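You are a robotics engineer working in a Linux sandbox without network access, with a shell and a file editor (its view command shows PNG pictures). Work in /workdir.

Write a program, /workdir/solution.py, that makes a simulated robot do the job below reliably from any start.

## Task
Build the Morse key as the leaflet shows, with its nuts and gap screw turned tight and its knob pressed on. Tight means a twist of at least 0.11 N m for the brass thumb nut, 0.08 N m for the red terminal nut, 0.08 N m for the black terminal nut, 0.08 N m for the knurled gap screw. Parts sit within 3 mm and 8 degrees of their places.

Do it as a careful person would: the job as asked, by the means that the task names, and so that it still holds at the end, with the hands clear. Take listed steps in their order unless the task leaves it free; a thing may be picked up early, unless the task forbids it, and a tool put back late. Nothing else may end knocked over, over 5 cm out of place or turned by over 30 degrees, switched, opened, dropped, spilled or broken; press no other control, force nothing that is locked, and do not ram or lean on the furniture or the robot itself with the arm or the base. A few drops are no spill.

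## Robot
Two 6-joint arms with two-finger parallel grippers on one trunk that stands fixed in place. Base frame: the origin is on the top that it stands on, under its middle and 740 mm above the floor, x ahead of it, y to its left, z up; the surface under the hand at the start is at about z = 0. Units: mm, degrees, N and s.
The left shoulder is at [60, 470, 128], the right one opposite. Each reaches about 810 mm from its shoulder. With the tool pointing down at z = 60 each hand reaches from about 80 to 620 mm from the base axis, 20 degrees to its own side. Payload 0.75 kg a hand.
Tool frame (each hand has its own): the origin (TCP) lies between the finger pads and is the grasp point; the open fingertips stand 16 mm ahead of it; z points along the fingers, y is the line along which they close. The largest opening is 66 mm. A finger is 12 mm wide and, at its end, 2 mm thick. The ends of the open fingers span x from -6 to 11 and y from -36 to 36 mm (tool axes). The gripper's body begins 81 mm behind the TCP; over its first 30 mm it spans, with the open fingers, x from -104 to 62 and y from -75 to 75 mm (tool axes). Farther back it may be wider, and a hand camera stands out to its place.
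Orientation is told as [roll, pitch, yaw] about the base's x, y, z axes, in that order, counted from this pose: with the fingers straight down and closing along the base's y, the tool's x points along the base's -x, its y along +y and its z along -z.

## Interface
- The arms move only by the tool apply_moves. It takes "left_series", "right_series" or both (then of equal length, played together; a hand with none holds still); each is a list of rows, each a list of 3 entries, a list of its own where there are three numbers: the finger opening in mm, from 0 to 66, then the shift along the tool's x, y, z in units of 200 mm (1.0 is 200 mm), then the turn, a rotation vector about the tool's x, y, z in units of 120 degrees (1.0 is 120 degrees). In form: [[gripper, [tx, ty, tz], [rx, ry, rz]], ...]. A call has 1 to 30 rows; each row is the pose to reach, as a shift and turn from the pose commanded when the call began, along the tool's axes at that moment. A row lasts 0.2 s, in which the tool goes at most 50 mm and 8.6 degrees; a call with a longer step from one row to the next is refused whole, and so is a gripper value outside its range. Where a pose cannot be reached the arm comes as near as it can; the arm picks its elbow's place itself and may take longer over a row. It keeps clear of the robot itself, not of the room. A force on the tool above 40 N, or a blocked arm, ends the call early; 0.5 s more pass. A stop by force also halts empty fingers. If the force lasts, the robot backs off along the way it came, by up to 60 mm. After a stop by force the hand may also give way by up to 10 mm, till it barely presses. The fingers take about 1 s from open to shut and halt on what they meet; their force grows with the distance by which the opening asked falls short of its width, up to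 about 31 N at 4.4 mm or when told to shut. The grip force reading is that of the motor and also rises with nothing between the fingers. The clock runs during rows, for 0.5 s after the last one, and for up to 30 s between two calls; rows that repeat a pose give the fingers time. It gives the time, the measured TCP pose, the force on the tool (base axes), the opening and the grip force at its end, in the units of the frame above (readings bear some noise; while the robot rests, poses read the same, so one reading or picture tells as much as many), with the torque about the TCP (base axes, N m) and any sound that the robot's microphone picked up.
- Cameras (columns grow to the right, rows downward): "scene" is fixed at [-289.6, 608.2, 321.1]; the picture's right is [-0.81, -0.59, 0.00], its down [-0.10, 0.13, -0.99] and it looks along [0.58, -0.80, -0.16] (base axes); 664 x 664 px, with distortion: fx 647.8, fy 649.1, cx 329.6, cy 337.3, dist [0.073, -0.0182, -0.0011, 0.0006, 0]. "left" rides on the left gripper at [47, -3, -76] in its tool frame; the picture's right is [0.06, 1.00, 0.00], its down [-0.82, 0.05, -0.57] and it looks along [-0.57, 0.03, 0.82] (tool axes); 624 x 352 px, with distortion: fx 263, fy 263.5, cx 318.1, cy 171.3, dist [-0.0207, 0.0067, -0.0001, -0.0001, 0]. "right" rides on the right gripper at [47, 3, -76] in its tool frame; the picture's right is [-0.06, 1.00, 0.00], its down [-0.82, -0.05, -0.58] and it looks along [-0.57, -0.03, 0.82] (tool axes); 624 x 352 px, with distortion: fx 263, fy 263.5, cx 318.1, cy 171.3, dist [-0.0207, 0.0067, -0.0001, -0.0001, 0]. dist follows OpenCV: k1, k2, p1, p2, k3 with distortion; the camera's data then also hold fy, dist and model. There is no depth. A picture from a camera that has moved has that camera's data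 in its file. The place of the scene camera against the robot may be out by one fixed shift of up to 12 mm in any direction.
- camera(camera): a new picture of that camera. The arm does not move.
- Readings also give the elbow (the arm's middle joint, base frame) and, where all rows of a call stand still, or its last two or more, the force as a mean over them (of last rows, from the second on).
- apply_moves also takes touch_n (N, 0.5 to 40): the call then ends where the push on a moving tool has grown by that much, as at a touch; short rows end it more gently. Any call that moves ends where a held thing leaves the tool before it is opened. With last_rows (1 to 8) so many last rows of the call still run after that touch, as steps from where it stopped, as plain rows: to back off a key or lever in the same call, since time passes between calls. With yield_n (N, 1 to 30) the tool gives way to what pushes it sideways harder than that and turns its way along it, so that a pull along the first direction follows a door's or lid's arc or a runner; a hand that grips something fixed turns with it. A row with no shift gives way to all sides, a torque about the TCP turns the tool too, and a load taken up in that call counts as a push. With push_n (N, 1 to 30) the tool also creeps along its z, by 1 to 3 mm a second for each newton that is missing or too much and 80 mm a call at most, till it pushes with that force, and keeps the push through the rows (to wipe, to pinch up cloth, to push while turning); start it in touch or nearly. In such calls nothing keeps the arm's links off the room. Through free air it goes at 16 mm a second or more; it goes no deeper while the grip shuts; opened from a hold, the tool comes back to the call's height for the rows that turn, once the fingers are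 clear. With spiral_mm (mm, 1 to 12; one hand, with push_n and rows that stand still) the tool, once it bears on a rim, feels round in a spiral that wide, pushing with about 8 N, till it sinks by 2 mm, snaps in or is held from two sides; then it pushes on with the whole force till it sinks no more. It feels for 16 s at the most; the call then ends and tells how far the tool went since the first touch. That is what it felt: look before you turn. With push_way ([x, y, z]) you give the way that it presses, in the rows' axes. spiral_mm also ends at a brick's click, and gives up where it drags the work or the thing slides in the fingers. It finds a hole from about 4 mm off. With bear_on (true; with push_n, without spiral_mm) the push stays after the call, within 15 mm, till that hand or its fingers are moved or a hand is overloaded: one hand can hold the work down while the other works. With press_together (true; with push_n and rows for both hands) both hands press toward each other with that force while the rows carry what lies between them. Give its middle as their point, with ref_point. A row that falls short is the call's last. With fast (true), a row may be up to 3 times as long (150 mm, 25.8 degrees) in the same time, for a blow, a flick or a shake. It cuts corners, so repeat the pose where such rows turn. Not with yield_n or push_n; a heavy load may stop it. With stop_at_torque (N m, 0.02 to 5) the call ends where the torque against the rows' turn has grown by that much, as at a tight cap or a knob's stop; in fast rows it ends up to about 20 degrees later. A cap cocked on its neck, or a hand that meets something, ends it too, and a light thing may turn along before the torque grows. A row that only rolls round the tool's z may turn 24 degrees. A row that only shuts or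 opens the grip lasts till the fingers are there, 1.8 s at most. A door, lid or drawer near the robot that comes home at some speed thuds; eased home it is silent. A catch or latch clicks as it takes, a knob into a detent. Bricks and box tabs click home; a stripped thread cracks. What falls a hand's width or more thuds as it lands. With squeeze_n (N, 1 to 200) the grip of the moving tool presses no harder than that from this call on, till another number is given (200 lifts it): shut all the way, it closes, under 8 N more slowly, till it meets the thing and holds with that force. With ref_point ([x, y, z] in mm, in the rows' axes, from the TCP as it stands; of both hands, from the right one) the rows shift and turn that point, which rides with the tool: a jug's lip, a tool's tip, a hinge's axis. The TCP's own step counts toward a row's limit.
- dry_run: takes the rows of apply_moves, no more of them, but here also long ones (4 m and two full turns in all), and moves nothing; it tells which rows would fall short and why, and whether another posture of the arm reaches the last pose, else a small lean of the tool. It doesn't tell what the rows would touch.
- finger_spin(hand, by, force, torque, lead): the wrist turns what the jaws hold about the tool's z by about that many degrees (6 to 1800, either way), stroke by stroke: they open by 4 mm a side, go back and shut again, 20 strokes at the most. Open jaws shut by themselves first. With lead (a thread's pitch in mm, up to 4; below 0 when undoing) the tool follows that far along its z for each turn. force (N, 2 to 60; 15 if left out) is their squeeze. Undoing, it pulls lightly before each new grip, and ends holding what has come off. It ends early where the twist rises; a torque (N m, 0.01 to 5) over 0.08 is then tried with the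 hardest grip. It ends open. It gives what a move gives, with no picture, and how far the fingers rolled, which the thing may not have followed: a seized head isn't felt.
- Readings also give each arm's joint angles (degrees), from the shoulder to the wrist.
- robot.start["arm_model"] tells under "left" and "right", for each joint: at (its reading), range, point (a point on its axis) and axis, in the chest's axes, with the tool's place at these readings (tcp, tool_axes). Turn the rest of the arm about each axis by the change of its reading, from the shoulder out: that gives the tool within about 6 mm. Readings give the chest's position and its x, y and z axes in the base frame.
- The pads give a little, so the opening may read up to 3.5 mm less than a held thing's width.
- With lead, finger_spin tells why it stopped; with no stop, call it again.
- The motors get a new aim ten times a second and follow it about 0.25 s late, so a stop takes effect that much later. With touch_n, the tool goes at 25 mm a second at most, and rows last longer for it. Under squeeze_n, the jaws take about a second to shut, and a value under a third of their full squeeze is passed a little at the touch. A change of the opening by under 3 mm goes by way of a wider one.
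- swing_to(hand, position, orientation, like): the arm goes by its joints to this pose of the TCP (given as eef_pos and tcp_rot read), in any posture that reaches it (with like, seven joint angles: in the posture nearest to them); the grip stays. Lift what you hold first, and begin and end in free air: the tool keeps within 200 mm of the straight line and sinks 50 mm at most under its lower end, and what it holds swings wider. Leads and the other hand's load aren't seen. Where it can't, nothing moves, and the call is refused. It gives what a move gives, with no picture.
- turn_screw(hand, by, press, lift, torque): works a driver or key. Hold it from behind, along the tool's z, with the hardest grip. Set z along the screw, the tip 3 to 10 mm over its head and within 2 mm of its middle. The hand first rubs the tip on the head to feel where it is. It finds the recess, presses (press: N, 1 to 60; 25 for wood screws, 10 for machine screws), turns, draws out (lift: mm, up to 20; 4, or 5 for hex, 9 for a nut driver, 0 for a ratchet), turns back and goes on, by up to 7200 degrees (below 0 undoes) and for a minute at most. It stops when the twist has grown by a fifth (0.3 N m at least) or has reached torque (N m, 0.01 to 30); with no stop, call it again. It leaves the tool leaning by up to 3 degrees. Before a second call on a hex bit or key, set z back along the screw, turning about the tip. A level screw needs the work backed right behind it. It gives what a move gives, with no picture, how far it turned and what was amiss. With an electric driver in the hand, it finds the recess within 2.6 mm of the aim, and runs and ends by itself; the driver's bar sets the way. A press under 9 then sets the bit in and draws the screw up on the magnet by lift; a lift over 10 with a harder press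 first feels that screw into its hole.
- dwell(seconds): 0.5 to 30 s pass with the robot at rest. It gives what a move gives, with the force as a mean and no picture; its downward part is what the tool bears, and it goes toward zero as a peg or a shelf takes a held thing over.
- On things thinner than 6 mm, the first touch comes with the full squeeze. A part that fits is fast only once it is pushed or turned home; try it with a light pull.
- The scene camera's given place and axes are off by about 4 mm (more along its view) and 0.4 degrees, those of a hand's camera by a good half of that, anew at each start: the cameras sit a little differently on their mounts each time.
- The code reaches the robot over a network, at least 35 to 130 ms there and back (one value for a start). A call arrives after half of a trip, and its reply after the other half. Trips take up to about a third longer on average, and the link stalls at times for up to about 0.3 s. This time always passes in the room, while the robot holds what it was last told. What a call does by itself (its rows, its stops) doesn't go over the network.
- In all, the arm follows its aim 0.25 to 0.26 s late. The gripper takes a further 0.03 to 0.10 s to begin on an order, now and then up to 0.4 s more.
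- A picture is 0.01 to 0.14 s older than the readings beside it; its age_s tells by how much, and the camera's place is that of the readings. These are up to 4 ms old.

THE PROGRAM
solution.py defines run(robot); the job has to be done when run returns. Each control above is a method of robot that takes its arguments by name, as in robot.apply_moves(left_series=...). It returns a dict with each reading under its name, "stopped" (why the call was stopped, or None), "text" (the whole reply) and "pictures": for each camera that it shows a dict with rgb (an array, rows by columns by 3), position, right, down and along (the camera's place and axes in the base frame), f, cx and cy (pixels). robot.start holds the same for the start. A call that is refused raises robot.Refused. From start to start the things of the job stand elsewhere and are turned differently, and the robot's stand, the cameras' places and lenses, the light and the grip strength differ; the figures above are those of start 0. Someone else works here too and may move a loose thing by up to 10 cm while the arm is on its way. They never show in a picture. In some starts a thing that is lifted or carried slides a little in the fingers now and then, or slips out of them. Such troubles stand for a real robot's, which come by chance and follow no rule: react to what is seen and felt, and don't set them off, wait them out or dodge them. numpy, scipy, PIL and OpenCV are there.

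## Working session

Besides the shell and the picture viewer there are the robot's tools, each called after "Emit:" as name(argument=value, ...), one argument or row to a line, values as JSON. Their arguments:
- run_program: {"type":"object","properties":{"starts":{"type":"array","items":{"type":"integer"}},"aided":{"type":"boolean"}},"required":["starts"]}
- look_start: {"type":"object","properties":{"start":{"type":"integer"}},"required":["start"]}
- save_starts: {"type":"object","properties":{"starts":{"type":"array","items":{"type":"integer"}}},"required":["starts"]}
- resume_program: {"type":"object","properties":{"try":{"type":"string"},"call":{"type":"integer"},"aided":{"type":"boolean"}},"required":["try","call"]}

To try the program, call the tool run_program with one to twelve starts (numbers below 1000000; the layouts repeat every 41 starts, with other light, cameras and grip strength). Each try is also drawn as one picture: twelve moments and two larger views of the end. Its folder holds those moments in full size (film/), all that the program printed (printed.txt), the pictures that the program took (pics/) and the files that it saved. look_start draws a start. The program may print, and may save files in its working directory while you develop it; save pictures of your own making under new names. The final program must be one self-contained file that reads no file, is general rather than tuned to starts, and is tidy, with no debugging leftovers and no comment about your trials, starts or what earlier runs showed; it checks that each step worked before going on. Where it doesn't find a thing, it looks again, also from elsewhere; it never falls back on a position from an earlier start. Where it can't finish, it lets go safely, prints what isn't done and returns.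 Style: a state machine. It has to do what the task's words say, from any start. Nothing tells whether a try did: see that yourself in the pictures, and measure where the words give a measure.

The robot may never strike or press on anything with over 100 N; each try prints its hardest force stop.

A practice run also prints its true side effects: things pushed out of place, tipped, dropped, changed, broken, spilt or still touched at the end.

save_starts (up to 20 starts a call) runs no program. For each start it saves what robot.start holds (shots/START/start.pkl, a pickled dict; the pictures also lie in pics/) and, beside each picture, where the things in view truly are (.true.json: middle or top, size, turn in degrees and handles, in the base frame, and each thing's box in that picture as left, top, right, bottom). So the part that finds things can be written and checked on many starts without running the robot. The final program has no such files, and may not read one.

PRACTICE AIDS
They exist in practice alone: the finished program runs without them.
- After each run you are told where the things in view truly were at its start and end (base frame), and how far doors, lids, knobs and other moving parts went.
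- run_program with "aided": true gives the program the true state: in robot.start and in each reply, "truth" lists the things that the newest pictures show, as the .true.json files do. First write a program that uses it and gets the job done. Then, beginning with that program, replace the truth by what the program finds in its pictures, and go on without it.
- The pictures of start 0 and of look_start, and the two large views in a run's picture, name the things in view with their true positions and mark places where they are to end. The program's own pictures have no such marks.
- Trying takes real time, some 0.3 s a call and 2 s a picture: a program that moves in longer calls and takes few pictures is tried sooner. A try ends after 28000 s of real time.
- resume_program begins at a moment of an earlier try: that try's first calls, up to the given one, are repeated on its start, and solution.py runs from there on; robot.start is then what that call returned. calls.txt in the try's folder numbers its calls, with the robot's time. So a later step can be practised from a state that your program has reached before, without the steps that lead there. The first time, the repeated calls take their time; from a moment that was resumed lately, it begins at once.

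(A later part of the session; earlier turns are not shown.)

```bash
cd /workdir; cat src/50_plan.py src/60_rig.py
```

```text
# ------------------------------------------------------------------ planning

TIP = np.array([0.0, 0.0, 15.6])
PAD = np.array([3.0, 0.0, 12.0])
THUMB = np.array([3.4, 0.0, 15.6])


@lru_cache(maxsize=None)
def hand_points(gap):
    """Points on the fingers and on the gripper's body in the tool's frame, and the clearance that each should keep."""
    levels = np.array([15.6, 11, 6, 0, -8, -16, -26, -42, -60])
    sections = [np.interp(levels, [-60, -26, 15.6], widths) for widths in ([-27, -16.4, -2], [27, 17.9, 9], [6, 3.9, 0], [22, 15, 2])]
    points = [(x, side * (y + gap / 2), z) for z, back, front, inner, outer in zip(levels, *sections)
              for x in np.linspace(back, front, 4) for y in (inner, outer) for side in (-1, 1)]
    points += [(x, y, -81) for x in (-30, 0, 30, 60) for y in range(-75, 76, 25)]
    points += [(x, y, z) for x, z in ((66, -64), (40, -64), (-60, -100), (-85, -100), (-104, -100)) for y in (-25, 0, 25)]
    points += [(50 * np.cos(a), 50 * np.sin(a), z) for a in np.radians(range(0, 360, 45)) for z in (-160, -220)]
    points = np.array(points, float)
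    return points, np.outer(0.5 + 0.1 * (TIP[2] - points[:, 2]), UP)


def outline_of(hand, gap):
    """The points of a hand at this pose, each lowered by its clearance."""
    points, clearance = hand_points(round(gap))
    return carry(hand, points) - clearance


def lean_of(hand):
    return angle_between(hand[:3, 2], -UP)


def grip_on(kind, spin, pitch):
    """The pose of the hand in the frame of a part that it holds; the fingers close across the part's axis."""
    axes = hand_axes(spin, pitch)
    return pose(UP * (kind.tips + TIP[2] - PAD[2] if abs(pitch) < 45 else kind.middle) - axes @ PAD, axes)


def release_gap(kind):
    return kind.width + 13


class Planner:
    """Chooses arms and poses by their cost: lean, stretch, and nearness to other things."""

    def __init__(self, arms, chart):
        self.arms, self.chart = arms, chart
        self.chance, self.whim = np.random.default_rng(0), 0.0
        self.direct_limit = 20.0

    def strain(self, arm, hand, gap, crowded=False):
        """The cost of a pose of the hand. After failures some whim is added, so that other ways get their turn."""
        lean = lean_of(hand)
        if lean > 58:
            return np.inf
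        angles = arm.calibration.angles(arm.side, hand)
        room = arm.chain.room(angles)
        if room < 0:
            return np.inf
        points = outline_of(hand, gap)
        cost = (lean / 30) ** 2 + (max(0, 10 - room) / 8) ** 2 + 0.3 * arm.chain.wobble(angles)
        cost += self.chart.depths(points).clip(0, 25) @ [0.8, 0.15, 0.03] + (2.5 * self.chart.crowding(points) if crowded else 0)
        return cost + self.whim * self.chance.random()

    def vantage(self, arm, spot):
        """A pose from which the hand's camera has a good view of a spot."""
        radial = heading(spot - arm.chain.shoulder)
        options = []
        for aside in (0, -35, 35, -70, 70):
            for pitch in range(0, -41, -8):
                back = (20 + 95 * np.tan(np.radians(-pitch))) * turn([0, 0, radial + aside])[:, 0]
                hand = pose(spot + 110 * UP - back, hand_axes(radial + aside, pitch))
                options.append((self.strain(arm, hand, 66) + (aside / 50) ** 2, hand))
        cost, hand = min(options, key=lambda option: option[0])
        return hand if cost < 20 else None

    def seating(self, arm, kind, seat, key, grip):
        """The cost and the turn of the seat with which the arm best puts in a part that it holds by this grip."""
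        options = []
        for spin in range(0, 360, kind.period):
            hand = seat @ level_pose((0, 0, 0), spin) @ grip
            facing = (key[:2, 3] - seat[:2, 3]) @ hand[:2, 0] / 100
            options.append((self.strain(arm, hand, release_gap(kind)) + 0.5 * facing, spin))
        cost, spin = min(options)
        return cost + (lean_of(grip) / 22) ** 2, spin

    @staticmethod
    def restings(kind, grip):
        """Ways to let go of a part on a level floor at the origin, as (cost, its pose); laying it down costs more."""
        tilts = [(0.7 * share ** 2, share * kind.steady) for share in (0, 0.5, 1)]
        tilts += [(7 + (more / 15) ** 2, tilt + more) for tilt in kind.tilts[1:2] for more in (0, 12, 22)]
        for cost, tilt in tilts:
            for side in (-1, 1):
                at = pose(axes=turn(side * tilt * unit(grip[:3, 1] * [1, 1, 0])))
                at[2, 3] = -carry(at, kind.shape.points)[:, 2].min()
                if lean_of(at @ grip) < 56:
                    yield cost + (2.5 if kind.steady else 9), at

    def resting_cost(self, kind, grip):
        return min((cost + (lean_of(at @ grip) / 30) ** 2 + max(0, -outline_of(at @ grip, release_gap(kind))[:, 2].min())
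                    for cost, at in self.restings(kind, grip)), default=np.inf)

    def picking(self, part, seat, key):
        """The arm, the grip and the opening that bring a part toward its seat at the least cost."""
        kind, spins = part.kind, range(0, 360, min(part.kind.period, 180))
        least = min(self.seating(arm, kind, seat, key, grip_on(kind, 0, pitch))[0] for arm in self.arms for pitch in (0, -12, -24))
        best = (np.inf, None, None, None)
        for pitch in sorted(range(-180, 180, 6), key=lambda pitch: abs(abs(pitch) - part.tilt)):
            grips = [grip for grip in (grip_on(kind, spin, pitch) for spin in spins) if lean_of(part.at @ grip) < 46]
            for arm in self.arms if grips else ():
                later = min(least, 20) + self.resting_cost(kind, grips[0])
                direct = self.seating(arm, kind, seat, key, grips[0])[0] if kind.round else 0
                for grip in grips:
                    onward = min(later, direct if kind.round else self.seating(arm, kind, seat, key, grip)[0])
                    for margin, penalty in ((17, 0), (10, 0.6)):
                        if onward + penalty + (lean_of(part.at @ grip) / 30) ** 2 < best[0]:
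                            cost = onward + penalty + self.strain(arm, part.at @ grip, kind.width + margin, crowded=True)
                            best = min(best, (cost, arm, grip, kind.width + margin), key=lambda plan: plan[0])
        self.direct_limit = min(least, 20)
        return best[1:]

    def worth_seating(self, arm, kind, seat, key, grip):
        """Whether a held part is better put in at once than set down and taken anew."""
        return self.seating(arm, kind, seat, key, grip)[0] < self.direct_limit + self.resting_cost(kind, grip) + 1

    def free_spots(self, count=6):
        """Level, bare places that both arms reach, as (cost, place)."""
        chart = self.chart
        cost = 6 * morphed(np.maximum(chart.clutter, chart.reliefs[0] > chart.floor), cv2.MORPH_DILATE, 34)
        cost += 6 * (np.abs(chart.inside) < 26) + 0.5 * (chart.inside < 0) + ((170 - np.linalg.norm(chart.places, axis=2)).clip(0) / 25) ** 2
        for arm in self.arms:
            cost += ((np.linalg.norm(chart.places - arm.chain.shoulder[:2], axis=2) - 520).clip(0) / 35) ** 2
        for _ in range(count):
            cell = np.unravel_index(cost.argmin(), cost.shape)
            yield float(cost[cell]), np.append(chart.places[cell], chart.floor[cell])
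            cost[np.linalg.norm(chart.places - chart.places[cell], axis=2) < 35] = np.inf

    def setting_down(self, arm, kind, grip):
        """The pose at which a held part is best let go."""
        restings = list(self.restings(kind, grip)) or [(0, inv(grip) @ pose(axes=DOWN))]
        options = [(far + cost, level_pose(spot, yaw) @ at) for far, spot in self.free_spots() for cost, at in restings for yaw in range(0, 360, 30)]
        return min(options, key=lambda option: option[0] + self.strain(arm, option[1] @ grip, kind.width + 17, crowded=True))[1]


# ------------------------------------------------------------------ the robot and what it knows

SWEEP = ((200, 20), (250, 10), (300, 2), (350, -7), (400, -16))
TRAVEL_HEIGHT = 140.0


def board_pixels(rgb):
    colours = rgb[::3, ::3].reshape(-1, 3).astype(float)
    light, red, yellow = tone(colours).T
    return colours[(light > 5.0) & (red < -0.05) & (red > -0.17) & (np.abs(yellow - 0.04) < 0.06)]


class Rig:
    """Both arms with their cameras, and the key as far as it is built."""

    def __init__(self, robot):
        start, sides = robot.start, ("left", "right")
        mounts = {side: inv(read_tool(start, side)) @ read_camera(start["pictures"][side]) for side in sides}
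        self.calibration = Calibration({side: Chain(start, side) for side in sides}, mounts)
        self.arms = [Arm(robot, side, self.calibration) for side in sides]
        self.parked = set()
        self.chart = None
        self.built = {}
        self.key_quality = 0.0

    @property
    def key(self):
        return self.calibration.key()

    def known(self, without=None):
        """The key's base and the parts on it as (shape, pose) pairs."""
        return [(BASE, self.key)] + [(step.kind.shape, self.key @ at) for step, at in self.built.items() if step.kind is not without]

    # moving

    def travel(self, hand, gap=None):
        """Take the working hand to a pose by way of a height at which it clears everything."""
        arm = self.arm
        ends = []
        for end in (arm.hand, hand):
            dip = self.chart.depths(outline_of(end, 66))[2] if self.chart else 0
            ends.append(arm.over(end, max(TRAVEL_HEIGHT, end[2, 3] + min(dip, 100))))
        if gap is not None:
            arm.opening = float(min(gap, 66))
        arm.lower_to(*ends, hand)

    def park(self, arm):
        if arm not in self.parked:
            place = arm.chain.shoulder * [1, 0.75, 1] + [280, 0, 140]
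            arm.move(arm.over(arm.hand, 200), pose(place, hand_axes(0)))
            self.parked.add(arm)

    def use(self, arm):
        """Make this the working arm, with the other out of its way."""
        for other in self.arms:
            if other is not arm:
                self.arm = other
                self.park(other)
        self.arm = arm
        self.parked.discard(arm)
        return arm

    def nearest(self, place):
        return min(self.arms, key=lambda arm: norm((place - arm.chain.shoulder)[:2]))

    # looking

    def view(self, arm, picture, angles, gap):
        tool = inv(self.calibration.mount(arm.side))
        return View(picture, self.calibration.camera(arm.side, angles), [(shape, tool) for shape in finger_pair(gap)])

    def sweep(self, aside, yaw):
        """Pictures of the whole table, with all that view() needs to place them."""
        self.parked.clear()
        arms, shots = sorted(self.arms, key=lambda arm: abs(arm.hand[1, 3])), []
        stations = {arm: [pose((x, aside * np.sign(arm.chain.shoulder[1]), 230), hand_axes(yaw, pitch)) for x, pitch in SWEEP] for arm in arms}
        for arm in arms:
            arm.opening = 66.0 if arm.opening else 0.0
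            arm.move(arm.over(arm.hand, 200), stations[arm][0])
        for arm in arms:
            own = []
            for station in stations[arm]:
                arm.move(station)
                own.append((arm.snap(), arm.angles, arm.gap))
            green = np.vstack([board_pixels(shot["rgb"]) for shot, _, _ in own])
            if len(green) > 200:
                arm.balance = BOARD_COLOUR / np.median(green, axis=0)
            shots += [(arm, Picture(shot, arm.balance), angles, gap) for shot, angles, gap in own]
        return shots

    def picture(self):
        return Picture(self.arm.snap(), self.arm.balance)

    def learn_fingers(self, picture):
        """The fingers in a picture tell how the camera sits on the hand."""
        def predict(state):
            return inv(self.calibration.mount(self.arm.side, state))

        tool, spread = self.calibration.expect(self.arm.side, predict)
        wedges, roots = finger_pair(self.arm.gap)
        fit = Fit(picture, wedges, tool, spread, [(roots, tool)], lambda points: points[:, 2] > -22)
        if fit.quality > 0.4:
            self.calibration.learn(self.arm.side, predict, fit)

    def key_in_camera(self, state):
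        return inv(self.calibration.camera(self.arm.side, self.arm.angles, state)) @ self.calibration.key(state)

    def fit_key(self, picture, carried=(), slid=0.0):
        view = self.view(self.arm, picture, self.arm.angles, self.arm.gap)
        at, spread = self.calibration.expect(self.arm.side, self.key_in_camera)
        spread = spread + spread_of(slid * np.array([1, 1, 0, 0, 0, 0.6]), at[:3, :3])
        return Fit(picture, BASE, at, spread, view.fingers + view.framed(self.known()[1:] + list(carried)))

    def learn_key(self, picture, carried=()):
        """The base in a picture tells where it stands and where the hand truly is."""
        fit = self.fit_key(picture, carried)
        for slid in (4.0, 12.0) if fit.length > 500 else ():
            if fit.quality < 0.4:
                moved = self.fit_key(picture, carried, slid)
                if moved.quality > max(0.4, 1.4 * fit.quality):
                    fit = moved
                    self.calibration.loosen_key(slid)
        self.key_quality = fit.quality if fit.length > 200 else None
        if fit.length > 200 and fit.quality > 0.33:
            self.calibration.learn(self.arm.side, self.key_in_camera, fit)

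    def look(self, carried=()):
        picture = self.picture()
        self.learn_key(picture, carried)
        return self.view(self.arm, picture, self.arm.angles, self.arm.gap)

    def calibrate(self, arm, rough):
        """Look at the base with three turns of the wrist; tells whether it was seen. A rough pose may be end for end."""
        middle = (self.key if rough is None else rough)[:3, 3]
        self.use(arm)
        qualities = []
        for aside, height, gap in ((-55, 180, 66), (25, 150, 30), (-115, 130, 30)):
            yaw = heading(middle - arm.chain.shoulder) - aside * np.sign(arm.chain.shoulder[1])
            arm.opening = float(gap) if arm.opening else 0.0
            arm.move(arm.over(pose(middle + height * UP - 15 * turn([0, 0, yaw])[:, 0], hand_axes(yaw)), 0))
            picture = self.picture()
            self.learn_fingers(picture)
            if rough is not None:
                self.calibration.place_key(max((rough, rough @ level_pose((0, 0, 0), 180)), key=lambda key: self.try_key(picture, key)))
                rough = None
            self.learn_key(picture)
            qualities.append(self.key_quality or 0)
        return np.median(qualities) > 0.33

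    def try_key(self, picture, key):
        self.calibration.place_key(key)
        return self.fit_key(picture).score

    def seat(self, step):
        """The pose in which a part ends. The lever has play, so its hole and its pin are taken as last seen."""
        place = np.array(step.seat, float)
        for other, at in self.built.items():
            if step.on_lever and other.kind is lever:
                place[:2] = carry(at, place - other.seat)[:2]
        return self.key @ level_pose(place, step.yaw)

    def follow_lever(self, view, carried=()):
        for step in self.built:
            if step.kind is lever:
                fit = view.fit(LEVER, self.seat(step), spread_of([0.4, 0.8, 0.4, 0.7, 0.7, 1.5], self.key), self.known(lever) + list(carried))
                if fit.quality > 0.25 and fit.length > 200:
                    self.built[step] = inv(self.key) @ fit.place
```

```bash
cd /workdir; cat src/70_machine.py
```

```text
# ------------------------------------------------------------------ the state machine

class State(Enum):
    SURVEY = auto()      # sweep the table with both cameras
    CALIBRATE = auto()   # measure the base, and the arms against it
    CHART = auto()       # find the board, the obstacles and the parts in the survey
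    SEEK = auto()        # look closely at the likeliest place of the next part
    GRASP = auto()       # take it
    SET_DOWN = auto()    # put it on a free spot: to stand it up, or for the other arm
    INSERT = auto()      # lower it into its place
    PRESS = auto()       # push the knob home
    CHECK = auto()       # see that it is there
    TIGHTEN = auto()     # screw it down
    NEXT = auto()        # go on to the leaflet's next part
    RECOVER = auto()     # get clear after a move that ended early
    FINISH = auto()      # let go, take the hands away and report
    DONE = auto()


class Builder:
    """Each state is a method of the same name that returns the next state."""

    MOST_STATES = 60
    MOST_SURVEYS = 5
    SQUEEZE = 15
    SNUG, TIGHT = 0.08, 0.15

    def __init__(self, robot):
        self.refused = robot.Refused
        self.rig = Rig(robot)
        self.todo = list(STEPS)
        self.shots, self.rough_key, self.calibrated = [], None, set()
        self.sightings, self.planner = {}, None
        self.begin_step()

    def begin_step(self):
        self.states = self.surveys = self.setbacks = 0
        self.rejected = []
        self.part = self.held = None
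        self.fresh = self.placed = self.fastened = False

    @property
    def step(self):
        return self.todo[0]

    def run(self, state=State.SURVEY):
        while state is not State.DONE:
            state = self.advance(state)

    def advance(self, state):
        self.states += 1
        if self.states > self.MOST_STATES or self.surveys > self.MOST_SURVEYS:
            state = State.FINISH
        try:
            return getattr(self, state.name.lower())()
        except (Halted, self.refused) as trouble:
            self.set_back(f"a move ended early ({trouble})")
            return State.RECOVER

    def set_back(self, reason):
        print(f"{self.step.kind.name}: {reason}")
        self.setbacks += 1
        if self.planner:
            self.planner.whim = min(0.7 * self.setbacks, 4.0)

    def resume(self):
        """The state that goes on from where the part now is."""
        if self.planner is None:
            return State.SURVEY
        if self.placed:
            return State.CHECK
        if self.held is None:
            return State.SEEK
        direct = self.planner.worth_seating(self.rig.arm, self.step.kind, self.rig.seat(self.step), self.rig.key, inv(self.held.at))
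        return State.INSERT if direct else State.SET_DOWN

    # finding

    def views(self):
        return [self.rig.view(*shot) for shot in self.shots]

    def survey(self):
        rig = self.rig
        self.shots = rig.sweep(*((190, 0), (190, 0), (240, 0), (160, 0))[self.surveys % 4])
        self.surveys += 1
        self.fresh, self.rejected = True, []
        found = Grid(*TABLE_AREA).find(self.views(), plate, count=1)
        if not found:
            return State.SURVEY
        self.rough_key = shifted(found[0][1], UP * (BOARD_TOP - found[0][1][2, 3]))
        if len(self.calibrated) < 2:
            return State.CALIBRATE
        moved = offset(rig.key, self.rough_key)
        return State.CALIBRATE if norm(moved[:2]) > 15 or abs(wrap(moved[5], 180)) > 10 else State.CHART

    def calibrate(self):
        rough = self.rough_key
        for arm in sorted(self.rig.arms, key=lambda arm: norm(rough[:3, 3] - arm.chain.shoulder)) if self.held is None else [self.rig.arm]:
            if not self.rig.calibrate(arm, rough):
                self.set_back("the base isn't where it seemed to be")
                return State.SURVEY
            self.calibrated.add(arm)
            rough = None
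        return State.CHART

    def chart(self):
        rig, views = self.rig, self.views()
        rig.chart = Chart(views)
        rig.chart.raise_bodies(rig.known() + [(TRUNK, np.eye(4))])
        self.planner = Planner(rig.arms, rig.chart)
        kinds = [step.kind for step in self.todo]
        found = {kind: rig.chart.find(views, kind, rig.known()) for kind in dict.fromkeys(kinds)}
        self.sightings = share_out(found, {kind: kinds.count(kind) for kind in found})
        return self.resume()

    def seek(self):
        rig, kind = self.rig, self.step.kind
        sightings = self.sightings[kind]
        if not sightings or sightings[0][0] < 0.2:
            return State.SURVEY
        spot = sightings.pop(0)[1][:3, 3]
        vantage = self.planner.vantage(rig.nearest(spot), spot)
        if vantage is None or self.is_rejected(spot):
            return State.SEEK
        rig.use(rig.nearest(spot))
        rig.travel(vantage, 66)
        view = rig.look()
        around = Grid(spot - 140 - kind.size[0] / 2, spot + 140 + kind.size[0] / 2).find([view], kind, rig.known())
        self.part = self.recognise(view, [at for _, at in around if norm((at[:3, 3] - spot)[:2]) < 40])
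        if self.part is not None:
            sightings.insert(0, (1.0, level_pose(carry(self.part.at, [0, 0, kind.middle]))))
            rig.chart.refresh(view, self.part)
            return State.GRASP
        self.set_back("not at the place where it was seen")
        self.rejected.append(spot[:2])
        others = [found[0][1][:3, 3] for other, found in self.sightings.items() if found and other is not kind]
        moved = [(score, at) for score, at in around
                 if score > 0.35 and not self.is_rejected(at[:3, 3]) and all(norm((at[:3, 3] - place)[:2]) > 20 for place in others)]
        sightings[:0] = moved[:1]
        return State.SEEK if moved or self.fresh else State.SURVEY

    def is_rejected(self, spot):
        return any(norm(spot[:2] - place) < 15 for place in self.rejected)

    def recognise(self, view, sightings):
        """The wanted part, if the view shows it at one of these sightings and no other missing part explains the sight better."""
        kind, known, chart = self.step.kind, self.rig.known(), self.rig.chart
        rivals = {step.kind for step in self.todo if step.kind.stuff == kind.stuff and step.kind.round and kind.round} - {kind}
        for sighting in sightings[:3]:
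            part = identify(view, kind, sighting, chart, known)
            if part.score > 2 and all(identify(view, rival, sighting, chart, known).score < part.score for rival in rivals):
                return part
        return None

    # taking and setting down

    def grasp(self):
        rig, kind = self.rig, self.step.kind
        arm, grip, opening = self.planner.picking(self.part, rig.seat(self.step), rig.key)
        if arm is None:
            self.set_back("no arm can take it there")
            self.rejected.append(self.part.at[:2, 3])
            return State.SEEK
        rig.use(arm)
        hand = self.part.at @ grip
        back = UP - 0.5 * hand[:3, 2] * [1, 1, 0]
        rig.travel(arm.over(shifted(hand, 45 * back), 0), opening)
        if not self.follow_part(rig.look()):
            return self.lose_part("it is gone")
        arm.lower_to(shifted(self.part.at @ grip, 20 * UP))
        view = rig.look()
        if not self.follow_part(view):
            return self.lose_part("it is gone")
        part, self.part = self.part, right_way_round(view, self.part, rig.known())
        if self.part is not part:
            arm.rise(50)
            return State.GRASP
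        for floor in (0, BOARD_TOP) if self.part.doubt[2, 2] > 0.5 and not kind.stand else ():
            if abs(self.part.bottom - floor) < 3.5:
                self.part = self.part.grounded(floor)
        arm.settle(shifted(self.part.at @ grip, 3 * UP), PAD, 1.0, 4)
        arm.settle(self.part.at @ grip, PAD, 0.8, 4)
        arm.shut(self.SQUEEZE)
        if abs(arm.gap - kind.width) > 3.0:
            arm.open(opening)
            return self.lose_part("the fingers didn't close on it")
        self.held = clamped(self.part, arm.hand)
        self.held = self.seen_in_hand(rig.look(self.carried()))
        arm.rise(60)
        self.sightings[kind].pop(0)
        return self.resume() if self.holding() else State.RECOVER

    def follow_part(self, view):
        seen = self.part.seen(view, self.rig.known())
        if seen.score > -4:
            self.part = seen
        return self.part is seen

    def lose_part(self, reason):
        self.set_back(reason)
        self.fresh = False
        self.rig.arm.rise(60)
        return State.SEEK

    def holding(self):
        return self.held is not None and abs(self.rig.arm.gap - self.held.kind.width) < 4.0

    def carried(self):
        at = self.rig.arm.hand @ self.held.at
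        return [(self.held.kind.shape_at(at), at)]

    def seen_in_hand(self, view):
        """The held part in the hand's frame as this view shows it; it may have slid in the fingers."""
        hand = self.rig.arm.hand
        firm, slid = (Part(self.held.kind, hand @ self.held.at, turned_spread(self.held.doubt + more, hand)).seen(view, self.rig.known())
                      for more in (0, spread_of([2.5, 0, 2.5, 0, 6, 0])))
        part = slid if slid.score > max(firm.score, 0) + 4 else firm
        return Part(part.kind, inv(hand) @ part.at, self.held.doubt, part.score) if part.score > 0 else self.held

    def let_go(self, opening):
        self.rig.arm.push(-2)
        self.held = None
        self.rig.arm.open(opening)
        self.rig.arm.rise(50)

    def set_down(self):
        rig, arm, kind = self.rig, self.rig.arm, self.step.kind
        at = self.planner.setting_down(arm, kind, inv(self.held.at))
        hand = at @ inv(self.held.at)
        rig.travel(shifted(hand, 20 * UP))
        if not self.holding():
            return State.RECOVER
        arm.settle(shifted(hand, 8 * UP), self.held.at[:3, 3], 2.0, 3)
        arm.bear_down(hand, self.held.at[:3, 3], arm.lead + 4, 4.0)
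        self.let_go(kind.width + 17)
        self.sightings[kind].insert(0, (1.0, level_pose(carry(at, [0, 0, kind.middle]))))
        return State.SEEK

    # putting in

    def goal(self, spin, height):
        """The hand's pose that has the held part over its seat, with its underside at this height over the base's foot."""
        seat = self.rig.seat(self.step) @ level_pose((0, 0, height - self.step.seat[2]), spin)
        return seat @ inv(self.held.at)

    def height(self):
        return carry(inv(self.rig.key) @ self.rig.arm.hand, self.held.at[:3, 3])[2]

    def take_aim(self):
        view = self.rig.look(self.carried())
        if self.step.on_lever:
            self.rig.follow_lever(view, self.carried())
        self.held = self.seen_in_hand(view)

    def insert(self):
        rig, arm, step = self.rig, self.rig.arm, self.step
        spin = self.planner.seating(arm, step.kind, rig.seat(step), rig.key, inv(self.held.at))[1]
        rig.travel(self.goal(spin, step.entry + 20))
        if not self.holding():
            return State.RECOVER
        self.take_aim()
        if rig.key_quality is not None and rig.key_quality < 0.2:
            self.set_back("the base isn't where it was")
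            return State.SURVEY
        arm.settle(self.goal(spin, step.entry + 8), self.held.at[:3, 3], 1.0, 4)
        self.take_aim()
        point = self.held.at[:3, 3]
        arm.settle(self.goal(spin, step.entry + 3), point, 0.5, 7)
        lead, wanted = arm.lead + 5, step.slides_to + min(3.0, 0.4 * (step.entry - step.slides_to))
        arm.bear_down(self.goal(spin, step.entry), point, lead, 2.0)
        arm.bear_down(self.goal(spin, step.slides_to), point, lead, 4.0)
        for radius in (1.2, 2.0, 3.0):
            if self.height() > wanted:
                arm.stir(point, radius)
                arm.bear_down(self.goal(spin, step.slides_to), point, lead + radius, 4.0)
        rig.calibration.loosen_key(1.0)
        if self.height() > (step.entry + step.slides_to) / 2 + 1:
            self.set_back("it didn't go in")
            arm.rise(60)
            return State.SET_DOWN if self.setbacks % 3 == 0 else State.INSERT
        self.placed = True
        self.let_go(release_gap(step.kind))
        return State.CHECK

    def press(self):
        rig, step = self.rig, self.step
        arm = self.hover(step.slides_to + KNOB_HEIGHT + 25, 66)
        top = self.astride(step.slides_to + KNOB_HEIGHT, THUMB)
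        arm.shut(200)
        arm.settle(shifted(top, 10 * UP), THUMB, 1.0, 4)
        arm.settle(shifted(top, 4 * UP), THUMB, 0.7, 5)
        arm.heard.clear()
        arm.bear_down(shifted(top, -8 * UP), THUMB, arm.lead + 4, 3.0)
        for force in range(6, 25, 2):
            if arm.has_heard("snap") or norm(arm.miss(top, THUMB)[:2]) > 7:
                break
            arm.push(force)
        arm.push(0)
        arm.rise(45)
        arm.open(66)
        self.fastened = arm.has_heard("snap") and not arm.has_heard("pop")
        if not self.fastened:
            self.set_back("it didn't snap on")
        return State.CHECK

    def check(self):
        rig, step = self.rig, self.step
        view = rig.look()
        height = step.seat[2] if self.fastened else step.slides_to
        expected = shifted(rig.seat(step), UP * (height - step.seat[2]))
        self.part = Part(step.kind, expected, spread_of([1.5, 1.5, 2, 3, 3, 0.1 if step.kind.round else 2])).seen(view, rig.known())
        if step.spin_tips and not self.fastened:
            return State.TIGHTEN
        if step.kind is knob and not self.fastened:
            return State.PRESS
        rig.built[step] = inv(rig.key) @ rig.seat(step)
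        rig.follow_lever(view)
        return State.NEXT

    # screwing down

    def astride(self, height, point=TIP, yaw=None):
        """The upright hand with a point of it on the seat's axis, at this height over the base's foot."""
        axes = hand_axes(heading(-self.rig.arm.hand[:3, 0]) if yaw is None else yaw)
        return pose(self.rig.seat(self.step)[:3, 3] + UP * (height - self.step.seat[2]) - axes @ point, axes)

    def hover(self, height, opening):
        """Bring the nearer hand over the seat, facing the base, and measure where it is."""
        rig = self.rig
        place = rig.seat(self.step)[:3, 3]
        arm = rig.use(rig.nearest(place))
        rig.travel(arm.over(self.astride(height, yaw=heading(rig.key[:3, 3] - place)), 0), opening)
        view = rig.look()
        if self.step.on_lever:
            rig.follow_lever(view)
        return arm

    def tighten(self):
        step, opening = self.step, release_gap(self.step.kind)
        arm = self.hover(step.spin_tips + 40, opening)
        snug = False
        for _ in range(14):
            arm.roll(-30 if snug else -150)
            too_high = -arm.miss(self.astride(step.spin_tips), TIP)[2]
            if too_high < -3:
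                arm.rise(25)
            if not -3 <= too_high < 12:
                arm.lower_to(self.astride(step.spin_tips + 14))
                arm.settle(self.astride(step.spin_tips + 3), TIP, 1.0, 4)
            arm.settle(self.astride(step.spin_tips), TIP, 0.7, 5)
            arm.shut(200)
            if abs(arm.gap - step.kind.width) > 4:
                self.set_back("it isn't between the fingers")
                break
            self.fastened = snug and arm.roll(30, 3.0, stop_at_torque=self.TIGHT)
            if self.fastened:
                break
            snug = arm.roll(150, stop_at_torque=self.SNUG)
            arm.open(opening)
        self.rig.calibration.loosen_key(1.5)
        arm.open(opening)
        arm.rise(50)
        return State.CHECK

    # going on and giving up

    def next(self):
        print(f"{self.todo.pop(0).kind.name}: done")
        self.rig.chart.raise_bodies(self.rig.known() + [(TRUNK, np.eye(4))])
        self.planner.whim = 0.0
        self.begin_step()
        return State.SEEK if self.todo else State.FINISH

    def recover(self):
        arm = self.rig.arm
        if self.held is not None:
            arm.shut(self.SQUEEZE)
            if not self.holding():
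                self.set_back("it has left the fingers")
                self.held = None
                self.sightings[self.step.kind] = []
        if self.held is None and arm.opening == 0:
            arm.open(release_gap(self.step.kind))
        arm.rise(60)
        for other in self.rig.arms:
            if other.adrift:
                other.resync()
        return self.resume()

    def finish(self):
        try:
            if self.holding():
                self.set_down()
            elif self.rig.arm.opening == 0:
                self.rig.arm.open(45)
            for arm in sorted(self.rig.arms, key=lambda arm: arm is not self.rig.arm):
                self.rig.park(arm)
        except (Halted, self.refused) as trouble:
            print(f"The hands couldn't be taken away: {trouble}")
        print("Not done: " + ", ".join(step.kind.name for step in self.todo) if self.todo else "The Morse key is built.")
        return State.DONE


def run(robot):
    Builder(robot).run()
```

```bash
cd /workdir; cat src/27_kinds.py src/37_chart.py src/38_rest.py; cat devrun.py lg.sh ed.py
```

```text
@dataclass(frozen=True, eq=False)
class Kind:
    """What is known of a sort of part. Its frame has z up from its underside, and x along it if it is long."""

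    name: str
    shape: Shape
    stuff: int
    size: tuple             # length and width of the patch that it shows from above
    level: float            # height of that patch over its underside
    middle: float = 0.0     # height of the middle of its widest piece
    tips: float = 0.0       # height of the fingertips when it is held upright
    width: float = 0.0      # the opening that holds it
    tilts: tuple = (0,)     # the tilts at which it can rest
    steady: float = 0.0     # a tilt from which it falls back upright
    stand: float = 0.0      # height of the supports on which it is laid out
    period: int = 15        # the turn after which it looks the same

    @property
    def round(self):
        return self.size[0] == self.size[1]

    @cached_property
    def lying(self):
        """Its shape when it lies: polished sides mirror the floor only while they stand upright."""
        return Shape(*(Solid(solid.points, self.stuff if solid.stuff == MIRROR else solid.stuff, False)
                       for solid in self.shape.solids if solid.stuff == HOLE or np.ptp(solid.points[:, 2]) > 1))

    def shape_at(self, at):
        return self.lying if abs(at[2, 2]) < 0.6 else self.shape


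spring = Kind("coil spring", SPRING, BLUE, (12, 12), 9, 6.8, 4.5, 12.1, (0, 90), 16)
stud = Kind("contact stud", STUD, STEEL, (13, 13), 11, 6.0, 5.8, 12.2, (0, 90, 180), 20)
lever = Kind("lever", LEVER, BRASS, (146, 13), 7, 5.0, 0.5, 11.6, stand=10, period=360)
bridge = Kind("bridge", BRIDGE, BRASS, (76, 24), 4, 3.3, 0.5, 23.3, stand=9, period=180)
thumb_nut = Kind("brass thumb nut", THUMB_NUT, BRASS, (19, 19), 12, 8.5, 4.5, 17.8, (0, 90, 180), 18)
gap_screw = Kind("gap screw", GAP_SCREW, STEEL, (17, 17), 30, 26.3, 22.5, 16.5, (0, 90, 180))
disc = Kind("finger disc", DISC, BLACK, (44, 44), 2, 1.9, -1.5, 43.2, stand=10)
knob = Kind("knob", KNOB, BLACK, (28, 28), 19, 20.0, 14.0, 27.5, (0, 74, 175), 10)
black_nut = Kind("black terminal nut", BLACK_NUT, BLACK, (18, 18), 11, 7.5, 4.5, 16.8, (0, 90, 180), 20)
red_nut = Kind("red terminal nut", RED_NUT, RED, (18, 18), 11, 7.5, 4.5, 16.8, (0, 90, 180), 20)
plate = Kind("base", BASE, BLACK, (200, 92), 22, period=360)


@dataclass(frozen=True, eq=False)
class Step:
    """One part of the leaflet. Places and heights are in the frame of the key's base."""

    kind: Kind
    seat: tuple             # where its underside ends
    entry: float            # the height at which it meets its pin, ring or slot
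    slides_to: float        # the height to which it slides before it is turned or pressed
    yaw: float = 0.0
    spin_tips: float = 0.0  # for a threaded part, the height of the fingertips while they turn it
    on_lever: bool = False


STEPS = (Step(spring, (24, 0, 22), 30.7, 22),
         Step(stud, (56, 0, 22.5), 26.9, 22.5),
         Step(lever, (10, 0, 36), 47.4, 36),
         Step(bridge, (-16, 0, 47.4), 67, 47.4, yaw=90),
         Step(thumb_nut, (-16, -28, 54), 67, 59, spin_tips=59.5),
         Step(thumb_nut, (-16, 28, 54), 67, 59, spin_tips=59.5),
         Step(gap_screw, (-52, 0, 28.5), 45.7, 34.4, spin_tips=53, on_lever=True),
         Step(disc, (71, 0, 45.7), 62, 45.7, on_lever=True),
         Step(knob, (71, 0, 49.5), 62, 51, on_lever=True),
         Step(black_nut, (-84, 32, 27.5), 39.8, 32.3, spin_tips=32),
         Step(red_nut, (-84, -32, 27.5), 39.8, 32.3, spin_tips=32))


# ------------------------------------------------------------------ the table from above

CELL = 2.0
TABLE_AREA = (10, -540), (690, 540)


def patch(size, yaw=0.0):
    """A round or oblong patch as a table of cells."""
    span = int(np.hypot(*size) / 2 / CELL) + 1
    along, across = np.abs(np.tensordot(turn([0, 0, -yaw])[:2, :2], np.mgrid[-span:span + 1, -span:span + 1] * CELL, 1))
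    outside = np.hypot(along, across) - size[0] / 2 if size[0] == size[1] else np.maximum(along - size[0] / 2, across - size[1] / 2)
    return np.float32(np.clip(0.5 - outside / CELL, 0, 1))


def covers(kind, at, place, margin):
    """Whether a part at this level pose stands on that place, seen from above."""
    return bool(np.all(np.abs(carry(inv(at), place)[:2]) < np.array(kind.size) / 2 + margin))


class Grid:
    """A rectangle of the table in square cells, in which parts are sought."""

    def __init__(self, low, high):
        self.low = np.array(low[:2], float)
        self.count = np.round((np.array(high[:2]) - self.low) / CELL).astype(int)
        self.places = np.float32(np.moveaxis(np.indices(self.count), 0, -1) * CELL + self.low)

    def cells(self, points):
        cells = np.clip(np.round((np.asarray(points)[..., :2] - self.low) / CELL), 0, self.count - 1).astype(int)
        return cells[..., 0], cells[..., 1]

    def blend(self, views, tables, height):
        """The mean of what the views' tables hold at this height, and where any of them sees."""
        points = np.dstack([self.places, np.full(self.count, height, np.float32)])
        sums = 0
        for view, table in zip(views, tables):
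            weight = (300 ** 2 / np.square(points - view.camera[:3, 3]).sum(axis=2)) ** 2
            sums = sums + weight[..., None] * view.sample(np.dstack([table, np.ones_like(view.clear)]) * view.clear[..., None], points)
        return np.float32(sums[..., :-1] / np.maximum(sums[..., -1:], 1e-6)), sums[..., -1] > 0.02

    @staticmethod
    def evidence(view, kind, known):
        """For each pixel: the chance that it shows such a part, and that it shows what such a part may stand on."""
        shows = view.picture.shows
        if kind is plate:
            return np.dstack([shows[..., [BLACK, BRASS, RED]].sum(axis=2), shows[..., GREEN]])
        own = shows[..., kind.stuff]
        if kind.stuff == STEEL:
            own = np.maximum(own, 0.6 * view.picture.odd)
        if kind.stuff == BLUE:
            own = view.picture.bluish
        key = view.cover(known, 1)
        taken = view.cover(known, 2, without=None if kind.stuff == BLACK else PLATE)
        return np.dstack([own * ~taken, np.maximum(shows[..., GREEN] + shows[..., TABLE], key)])

    def find(self, views, kind, known=(), count=8):
        """The likeliest places of such a part, apart from the known things, as (score, level pose of its patch)."""
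        height = BOARD_TOP / 2 + kind.stand + kind.level
        shown, seen = self.blend(views, [self.evidence(view, kind, known) for view in views], height)
        layers = np.float32(np.dstack([shown, np.ones(self.count)]) * seen[..., None])
        yaws, scores = np.arange(0, 1 if kind.round else 180, 6), []
        for yaw in yaws:
            patches = [patch(np.add(kind.size, more), yaw) for more in (-2, 4, 12, 32)]
            inner, close, rim, far = (cv2.filter2D(layers, -1, kernel, borderType=cv2.BORDER_CONSTANT) for kernel in patches)
            rim, far = rim - close, far - rim
            score = inner[..., 0] / np.maximum(inner[..., 2], 0.7 * patches[0].sum()) - 1.5 * rim[..., 0] / (rim[..., 2] + 1)
            scores.append(score * np.clip(2.5 * far[..., 1] / (far[..., 2] + 1) - 0.25, 0, 1))
        scores, yaws = np.max(scores, axis=0), yaws[np.argmax(scores, axis=0)]
        found = []
        while len(found) < count and scores.max() > 0.12:
            cell = np.unravel_index(scores.argmax(), scores.shape)
            found.append((float(scores[cell]), level_pose([*self.places[cell], height], yaws[cell])))
            scores[np.linalg.norm(self.places - self.places[cell], axis=2) < 0.55 * kind.size[0] + 8] = 0
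        return found


def share_out(found, needed):
    """Let the surest sightings claim their places; a sighting on a place that another part claims counts less."""
    claims = []
    for score, kind, at in sorted(((score + kind.size[0] / 400, kind, at) for kind in found for score, at in found[kind]), key=lambda s: -s[0]):
        free = not any(covers(other, there, at[:3, 3], 5) for other, there in claims)
        if free and sum(other is kind for other, _ in claims) < needed[kind]:
            claims.append((kind, at))
    return {kind: sorted(((score - 0.5 * any(covers(other, there, at[:3, 3], 5) for other, there in claims if there is not at), at)
                          for score, at in found[kind]), key=lambda s: -s[0]) for kind in found}


def morphed(table, operation, radius):
    size = 2 * int(radius / CELL) + 1
    return cv2.morphologyEx(np.float32(table), operation, cv2.getStructuringElement(cv2.MORPH_ELLIPSE, (size, size)))


def depth_in(mask):
    return CELL * cv2.distanceTransform(np.uint8(mask), cv2.DIST_L2, 5)


class Chart(Grid):
    """The table as the survey shows it: the board, mounds for the big things around it, and the small clutter."""

    def __init__(self, views):
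        super().__init__(*TABLE_AREA)
        shown, seen = self.blend(views, [view.picture.shows[..., [GREEN, TABLE]] for view in views], BOARD_TOP)
        _, labels, sizes, _ = cv2.connectedComponentsWithStats(np.uint8(morphed(shown[..., 0] > 0.5, cv2.MORPH_OPEN, 8)))
        board = np.zeros(self.count, np.uint8)
        if len(sizes) > 1:
            green = np.argwhere(labels == 1 + sizes[1:, cv2.CC_STAT_AREA].argmax())[:, ::-1]
            cv2.fillConvexPoly(board, np.int32(16 * cv2.boxPoints(cv2.minAreaRect(np.float32(green)))), 1, shift=4)
        self.inside = depth_in(board) - depth_in(1 - board) + BOARD_RIM
        self.floor = np.float32(BOARD_TOP * (self.inside > 0))
        self.clutter = np.zeros(self.count, np.float32)
        self.note_clutter(shown, seen)
        big = morphed((self.clutter > 0.5) & (self.inside < -8), cv2.MORPH_OPEN, 20)
        self.ground = np.maximum(self.floor, np.minimum(1.8 * depth_in(morphed(big, cv2.MORPH_CLOSE, 44)), 160))
        self.reliefs = []

    def note_clutter(self, shown, seen):
        bare = np.where(self.inside > 0, shown[..., 0], shown[..., 1])
        clutter = morphed(seen & (bare < 0.4) & (np.abs(self.inside) > 6), cv2.MORPH_OPEN, 2)
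        self.clutter[seen] = cv2.GaussianBlur(clutter, (0, 0), 1.3)[seen]

    def refresh(self, view, part):
        """Take in what a near view shows around a part."""
        bare = np.maximum(view.picture.shows[..., [GREEN, TABLE]], view.cover([part.body], 4)[..., None])
        shown, seen = self.blend([view], [bare], self.floor[self.cells(part.at[:3, 3])] + 8)
        self.note_clutter(shown, seen & (np.linalg.norm(self.places - part.at[:2, 3], axis=2) < 90))

    def raise_bodies(self, bodies):
        """Work out how high things stand, with these (shape, pose) pairs among them."""
        relief = self.ground.copy()
        for points in sorted((carry(at, solid.points) for shape, at in bodies for solid in shape.solids), key=lambda p: p[:, 2].max()):
            corners = cv2.convexHull(np.int32(16 * (points[:, :2] - self.low)[:, ::-1] / CELL))
            cv2.fillConvexPoly(relief, corners, float(points[:, 2].max()), shift=4)
        self.reliefs = np.array([morphed(np.maximum(relief, self.ground), cv2.MORPH_DILATE, radius) for radius in (0, 4, 10)])

    def depths(self, points):
        """How deep these points dip into things, and into things made wider by 4 and by 10 mm."""
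        rows, columns = self.cells(points)
        return (self.reliefs[:, rows, columns] - points[:, 2]).max(axis=1).clip(0)

    def crowding(self, points):
        """From 0 to 2: how much these points stand among clutter."""
        cells = self.cells(points)
        low = np.clip((self.floor[cells] + 38 - points[:, 2]) / 10, 0, 1)
        return (self.clutter[cells] * low).max() + (self.clutter[cells] * low).sum() / (low.sum() + 1)


# ------------------------------------------------------------------ loose parts

@dataclass
class Part:
    """A loose part with its pose and the covariance of that."""

    kind: Kind
    at: np.ndarray
    doubt: np.ndarray
    score: float = 0.0

    @property
    def body(self):
        return self.kind.shape_at(self.at), self.at

    @property
    def tilt(self):
        return angle_between(self.at[:3, 2], UP)

    @property
    def bottom(self):
        return carry(self.at, self.kind.shape.points)[:, 2].min()

    def seen(self, view, known):
        """The part as this view corrects it."""
        fit = view.fit(*self.body, self.doubt + spread_of([0.5, 0.5, 0.4, 0.1, 0.1, 0.1]), known)
        return Part(self.kind, fit.place, fit.doubt, fit.score)

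    def grounded(self, floor):
        """The part, given that it rests on this floor."""
        gain = self.doubt[2] / (self.doubt[2, 2] + 1)
        return Part(self.kind, nudged(self.at, gain * (floor - self.bottom)), self.doubt - np.outer(gain, self.doubt[2]), self.score)

    def overturned(self):
        """The part standing on its other end."""
        at = pose(self.at[:3, 3], turn([0, 0 if self.tilt > 90 else 180, 0]))
        return Part(self.kind, shifted(at, UP * (self.bottom - carry(at, self.kind.shape.points)[:, 2].min())), self.doubt)


def resting(kind, tilt, yaw, floor, view, spot):
    """The pose of a part at rest on that floor, with its top leaning toward that yaw, that the view shows on that spot."""
    at = pose(axes=turn([0, 0, yaw]) @ turn([0, tilt, 0]))
    at[2, 3] = floor - carry(at, kind.shape.points)[:, 2].min()
    middle = carry(at, [0, 0, kind.level if tilt < 45 else kind.middle if tilt < 135 else kind.level / 3])
    ray = spot - view.camera[:3, 3]
    return shifted(at, view.camera[:3, 3] + ray * (middle[2] - view.camera[2, 3]) / ray[2] - middle)


def identify(view, kind, sighting, chart, known):
    """The way of resting that best explains a sighting as a part of this kind."""
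    spot, inside = sighting[:3, 3], chart.inside[chart.cells(sighting[:3, 3])]
    unsure = abs(inside) < 7
    floor = (BOARD_TOP / 2 if unsure else BOARD_TOP * (inside > 0)) + 0.8 * kind.stand
    parts = []
    for tilt in kind.tilts:
        lying = 0 < tilt < 135
        yaws = range(0, 360, 30) if lying else [0] if kind.round else heading(sighting[:3, 0]) + np.arange(0, kind.period, 180)
        shift, turning = (2, 12 if lying else 0.1) if kind.round else (4, 4)
        doubt = spread_of([shift, shift, 4 if unsure or kind.stand else 1, 1, 1, turning])
        for yaw in yaws:
            part = Part(kind, resting(kind, tilt, yaw, floor, view, spot), doubt).seen(view, known)
            part.score -= 0 if tilt == 0 else 2 if lying else 6
            parts.append(part)
    return max(parts, key=lambda part: part.score)


def roughness(view, part):
    """How much the middle of a standing part's upper face differs from a smooth shading."""
    places = np.mgrid[-4:4:21j, -4:4:21j].reshape(2, -1).T
    places = places[np.linalg.norm(places, axis=1) < 4]
    face = np.column_stack([places, np.full(len(places), part.kind.level if part.tilt < 90 else 0)])
    shade = np.log(view.sample(view.picture.rgb.sum(axis=2), carry(part.at, face)[None])[0] + 30)
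    smooth = np.column_stack([np.ones(len(places)), places, places ** 2, places.prod(axis=1)])
    return np.percentile(np.abs(shade - smooth @ np.linalg.lstsq(smooth, shade, rcond=None)[0]), 96)


def right_way_round(view, part, known):
    """A near view tells on which end a part stands."""
    if 45 < part.tilt < 135 or max(part.kind.tilts) < 135:
        return part
    other = part.overturned().seen(view, known)
    upright, overturned = (part, other) if part.tilt < 90 else (other, part)
    if part.kind is stud:
        return upright if roughness(view, part) > 0.04 else overturned
    return upright if upright.score + (8 if part.kind is thumb_nut else 2) > overturned.score else overturned


def clamped(part, hand):
    """A part in the frame of the hand that has shut on it: the fingers centre it and line it up with their pads."""
    at = inv(hand) @ part.at
    middle = carry(at, [0, 0, part.kind.middle]) * [1, 0, 1]
    along = 2 if part.kind.round else 0
    axes = swing(at[:3, along], at[:3, along] * [1, 0, 1]) @ at[:3, :3]
    doubt = turned_spread(part.doubt, inv(hand)) * np.outer(*[[1, 0, 1, 0, 0, 0]] * 2)
    return Part(part.kind, pose(middle - part.kind.middle * axes[:, 2], axes), doubt + spread_of([0.3, 0.2, 0.3, 0.5, 1.5, 0.3]))
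"dev helpers: recording robot, checkpoints"
import pickle,os,sys,time,numpy as np
np.set_printoptions(precision=2,suppress=True,linewidth=170)
class Rec:
    def __init__(s,robot,n=0): s.r=robot;s.start=robot.start;s.Refused=robot.Refused;s.log=[('start',{},robot.start)];s.n=n;s.truth=robot.start.get('truth')
    def __getattr__(s,name):
        if name.startswith('__'): raise AttributeError(name)
        f=getattr(s.r,name)
        def call(**k):
            s.n+=1
            r=f(**k);s.log.append((name,k,r))
            if r.get('truth'): s.truth=r['truth']
            return r
        return call
    def save(s): pickle.dump(s.log,open('log.pkl','wb'))
class P(pickle.Pickler):
    def persistent_id(s,o): return 'robot' if isinstance(o,Rec) else None
class U(pickle.Unpickler):
    def persistent_load(s,i): return s.robot
def checkpoint(obj,rec,tag=''):
    P(open(f'ck_{rec.n}.pkl','wb')).dump(obj);print(f'[ck {rec.n} {tag} t={rec.log[-1][2].get("time")}]')
def restore(path,rec):
    u=U(open(path,'rb'));u.robot=rec;return u.load()
#!/bin/bash
# lg.sh RUN FROM TO : log lines between two call numbers
awk -v a=$2 -v b=$3 '{ if (match($0,/^ *\[[0-9]+\]/)) { s=substr($0,RSTART,RLENGTH); gsub(/[^0-9]/,"",s); n=s+0 } if (n>=a && n<=b) print }' /workdir/runs/$1/log.txt | grep -v -E "${4:-^$}" | sed -E 's/  +/ /g; s/\[ /[/g; s/\.0([],])/\1/g; s/ d \[[^]]*\]//' | cut -c1-${W:-150} | head -${N:-60}
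import glob
def sub(old,new,n=1):
    hits=[f for f in sorted(glob.glob('/workdir/src/*.py'))+['/workdir/dv.py'] if old in open(f).read()]
    assert len(hits)==1,(hits,old[:70]);t=open(hits[0]).read();assert n is None or t.count(old)==n,(t.count(old),old[:70]);open(hits[0],'w').write(t.replace(old,new))
def func(file,name,new,indent='    '):
    "replace a whole def (with decorators kept) by new text"
    f=glob.glob(f'/workdir/src/{file}*.py')[0];L=open(f).read().split('\n');a=[i for i,l in enumerate(L) if l.startswith(f'{indent}def {name}(')];assert len(a)==1,(name,a);a=a[0];b=a+1
    while b<len(L) and (not L[b].strip() or L[b].startswith(indent+' ')): b+=1
    while not L[b-1].strip(): b-=1
    if not new.strip(): b+=1
    L[a:b]=new.strip('\n').split('\n') if new.strip() else [];open(f,'w').write('\n'.join(L))
```

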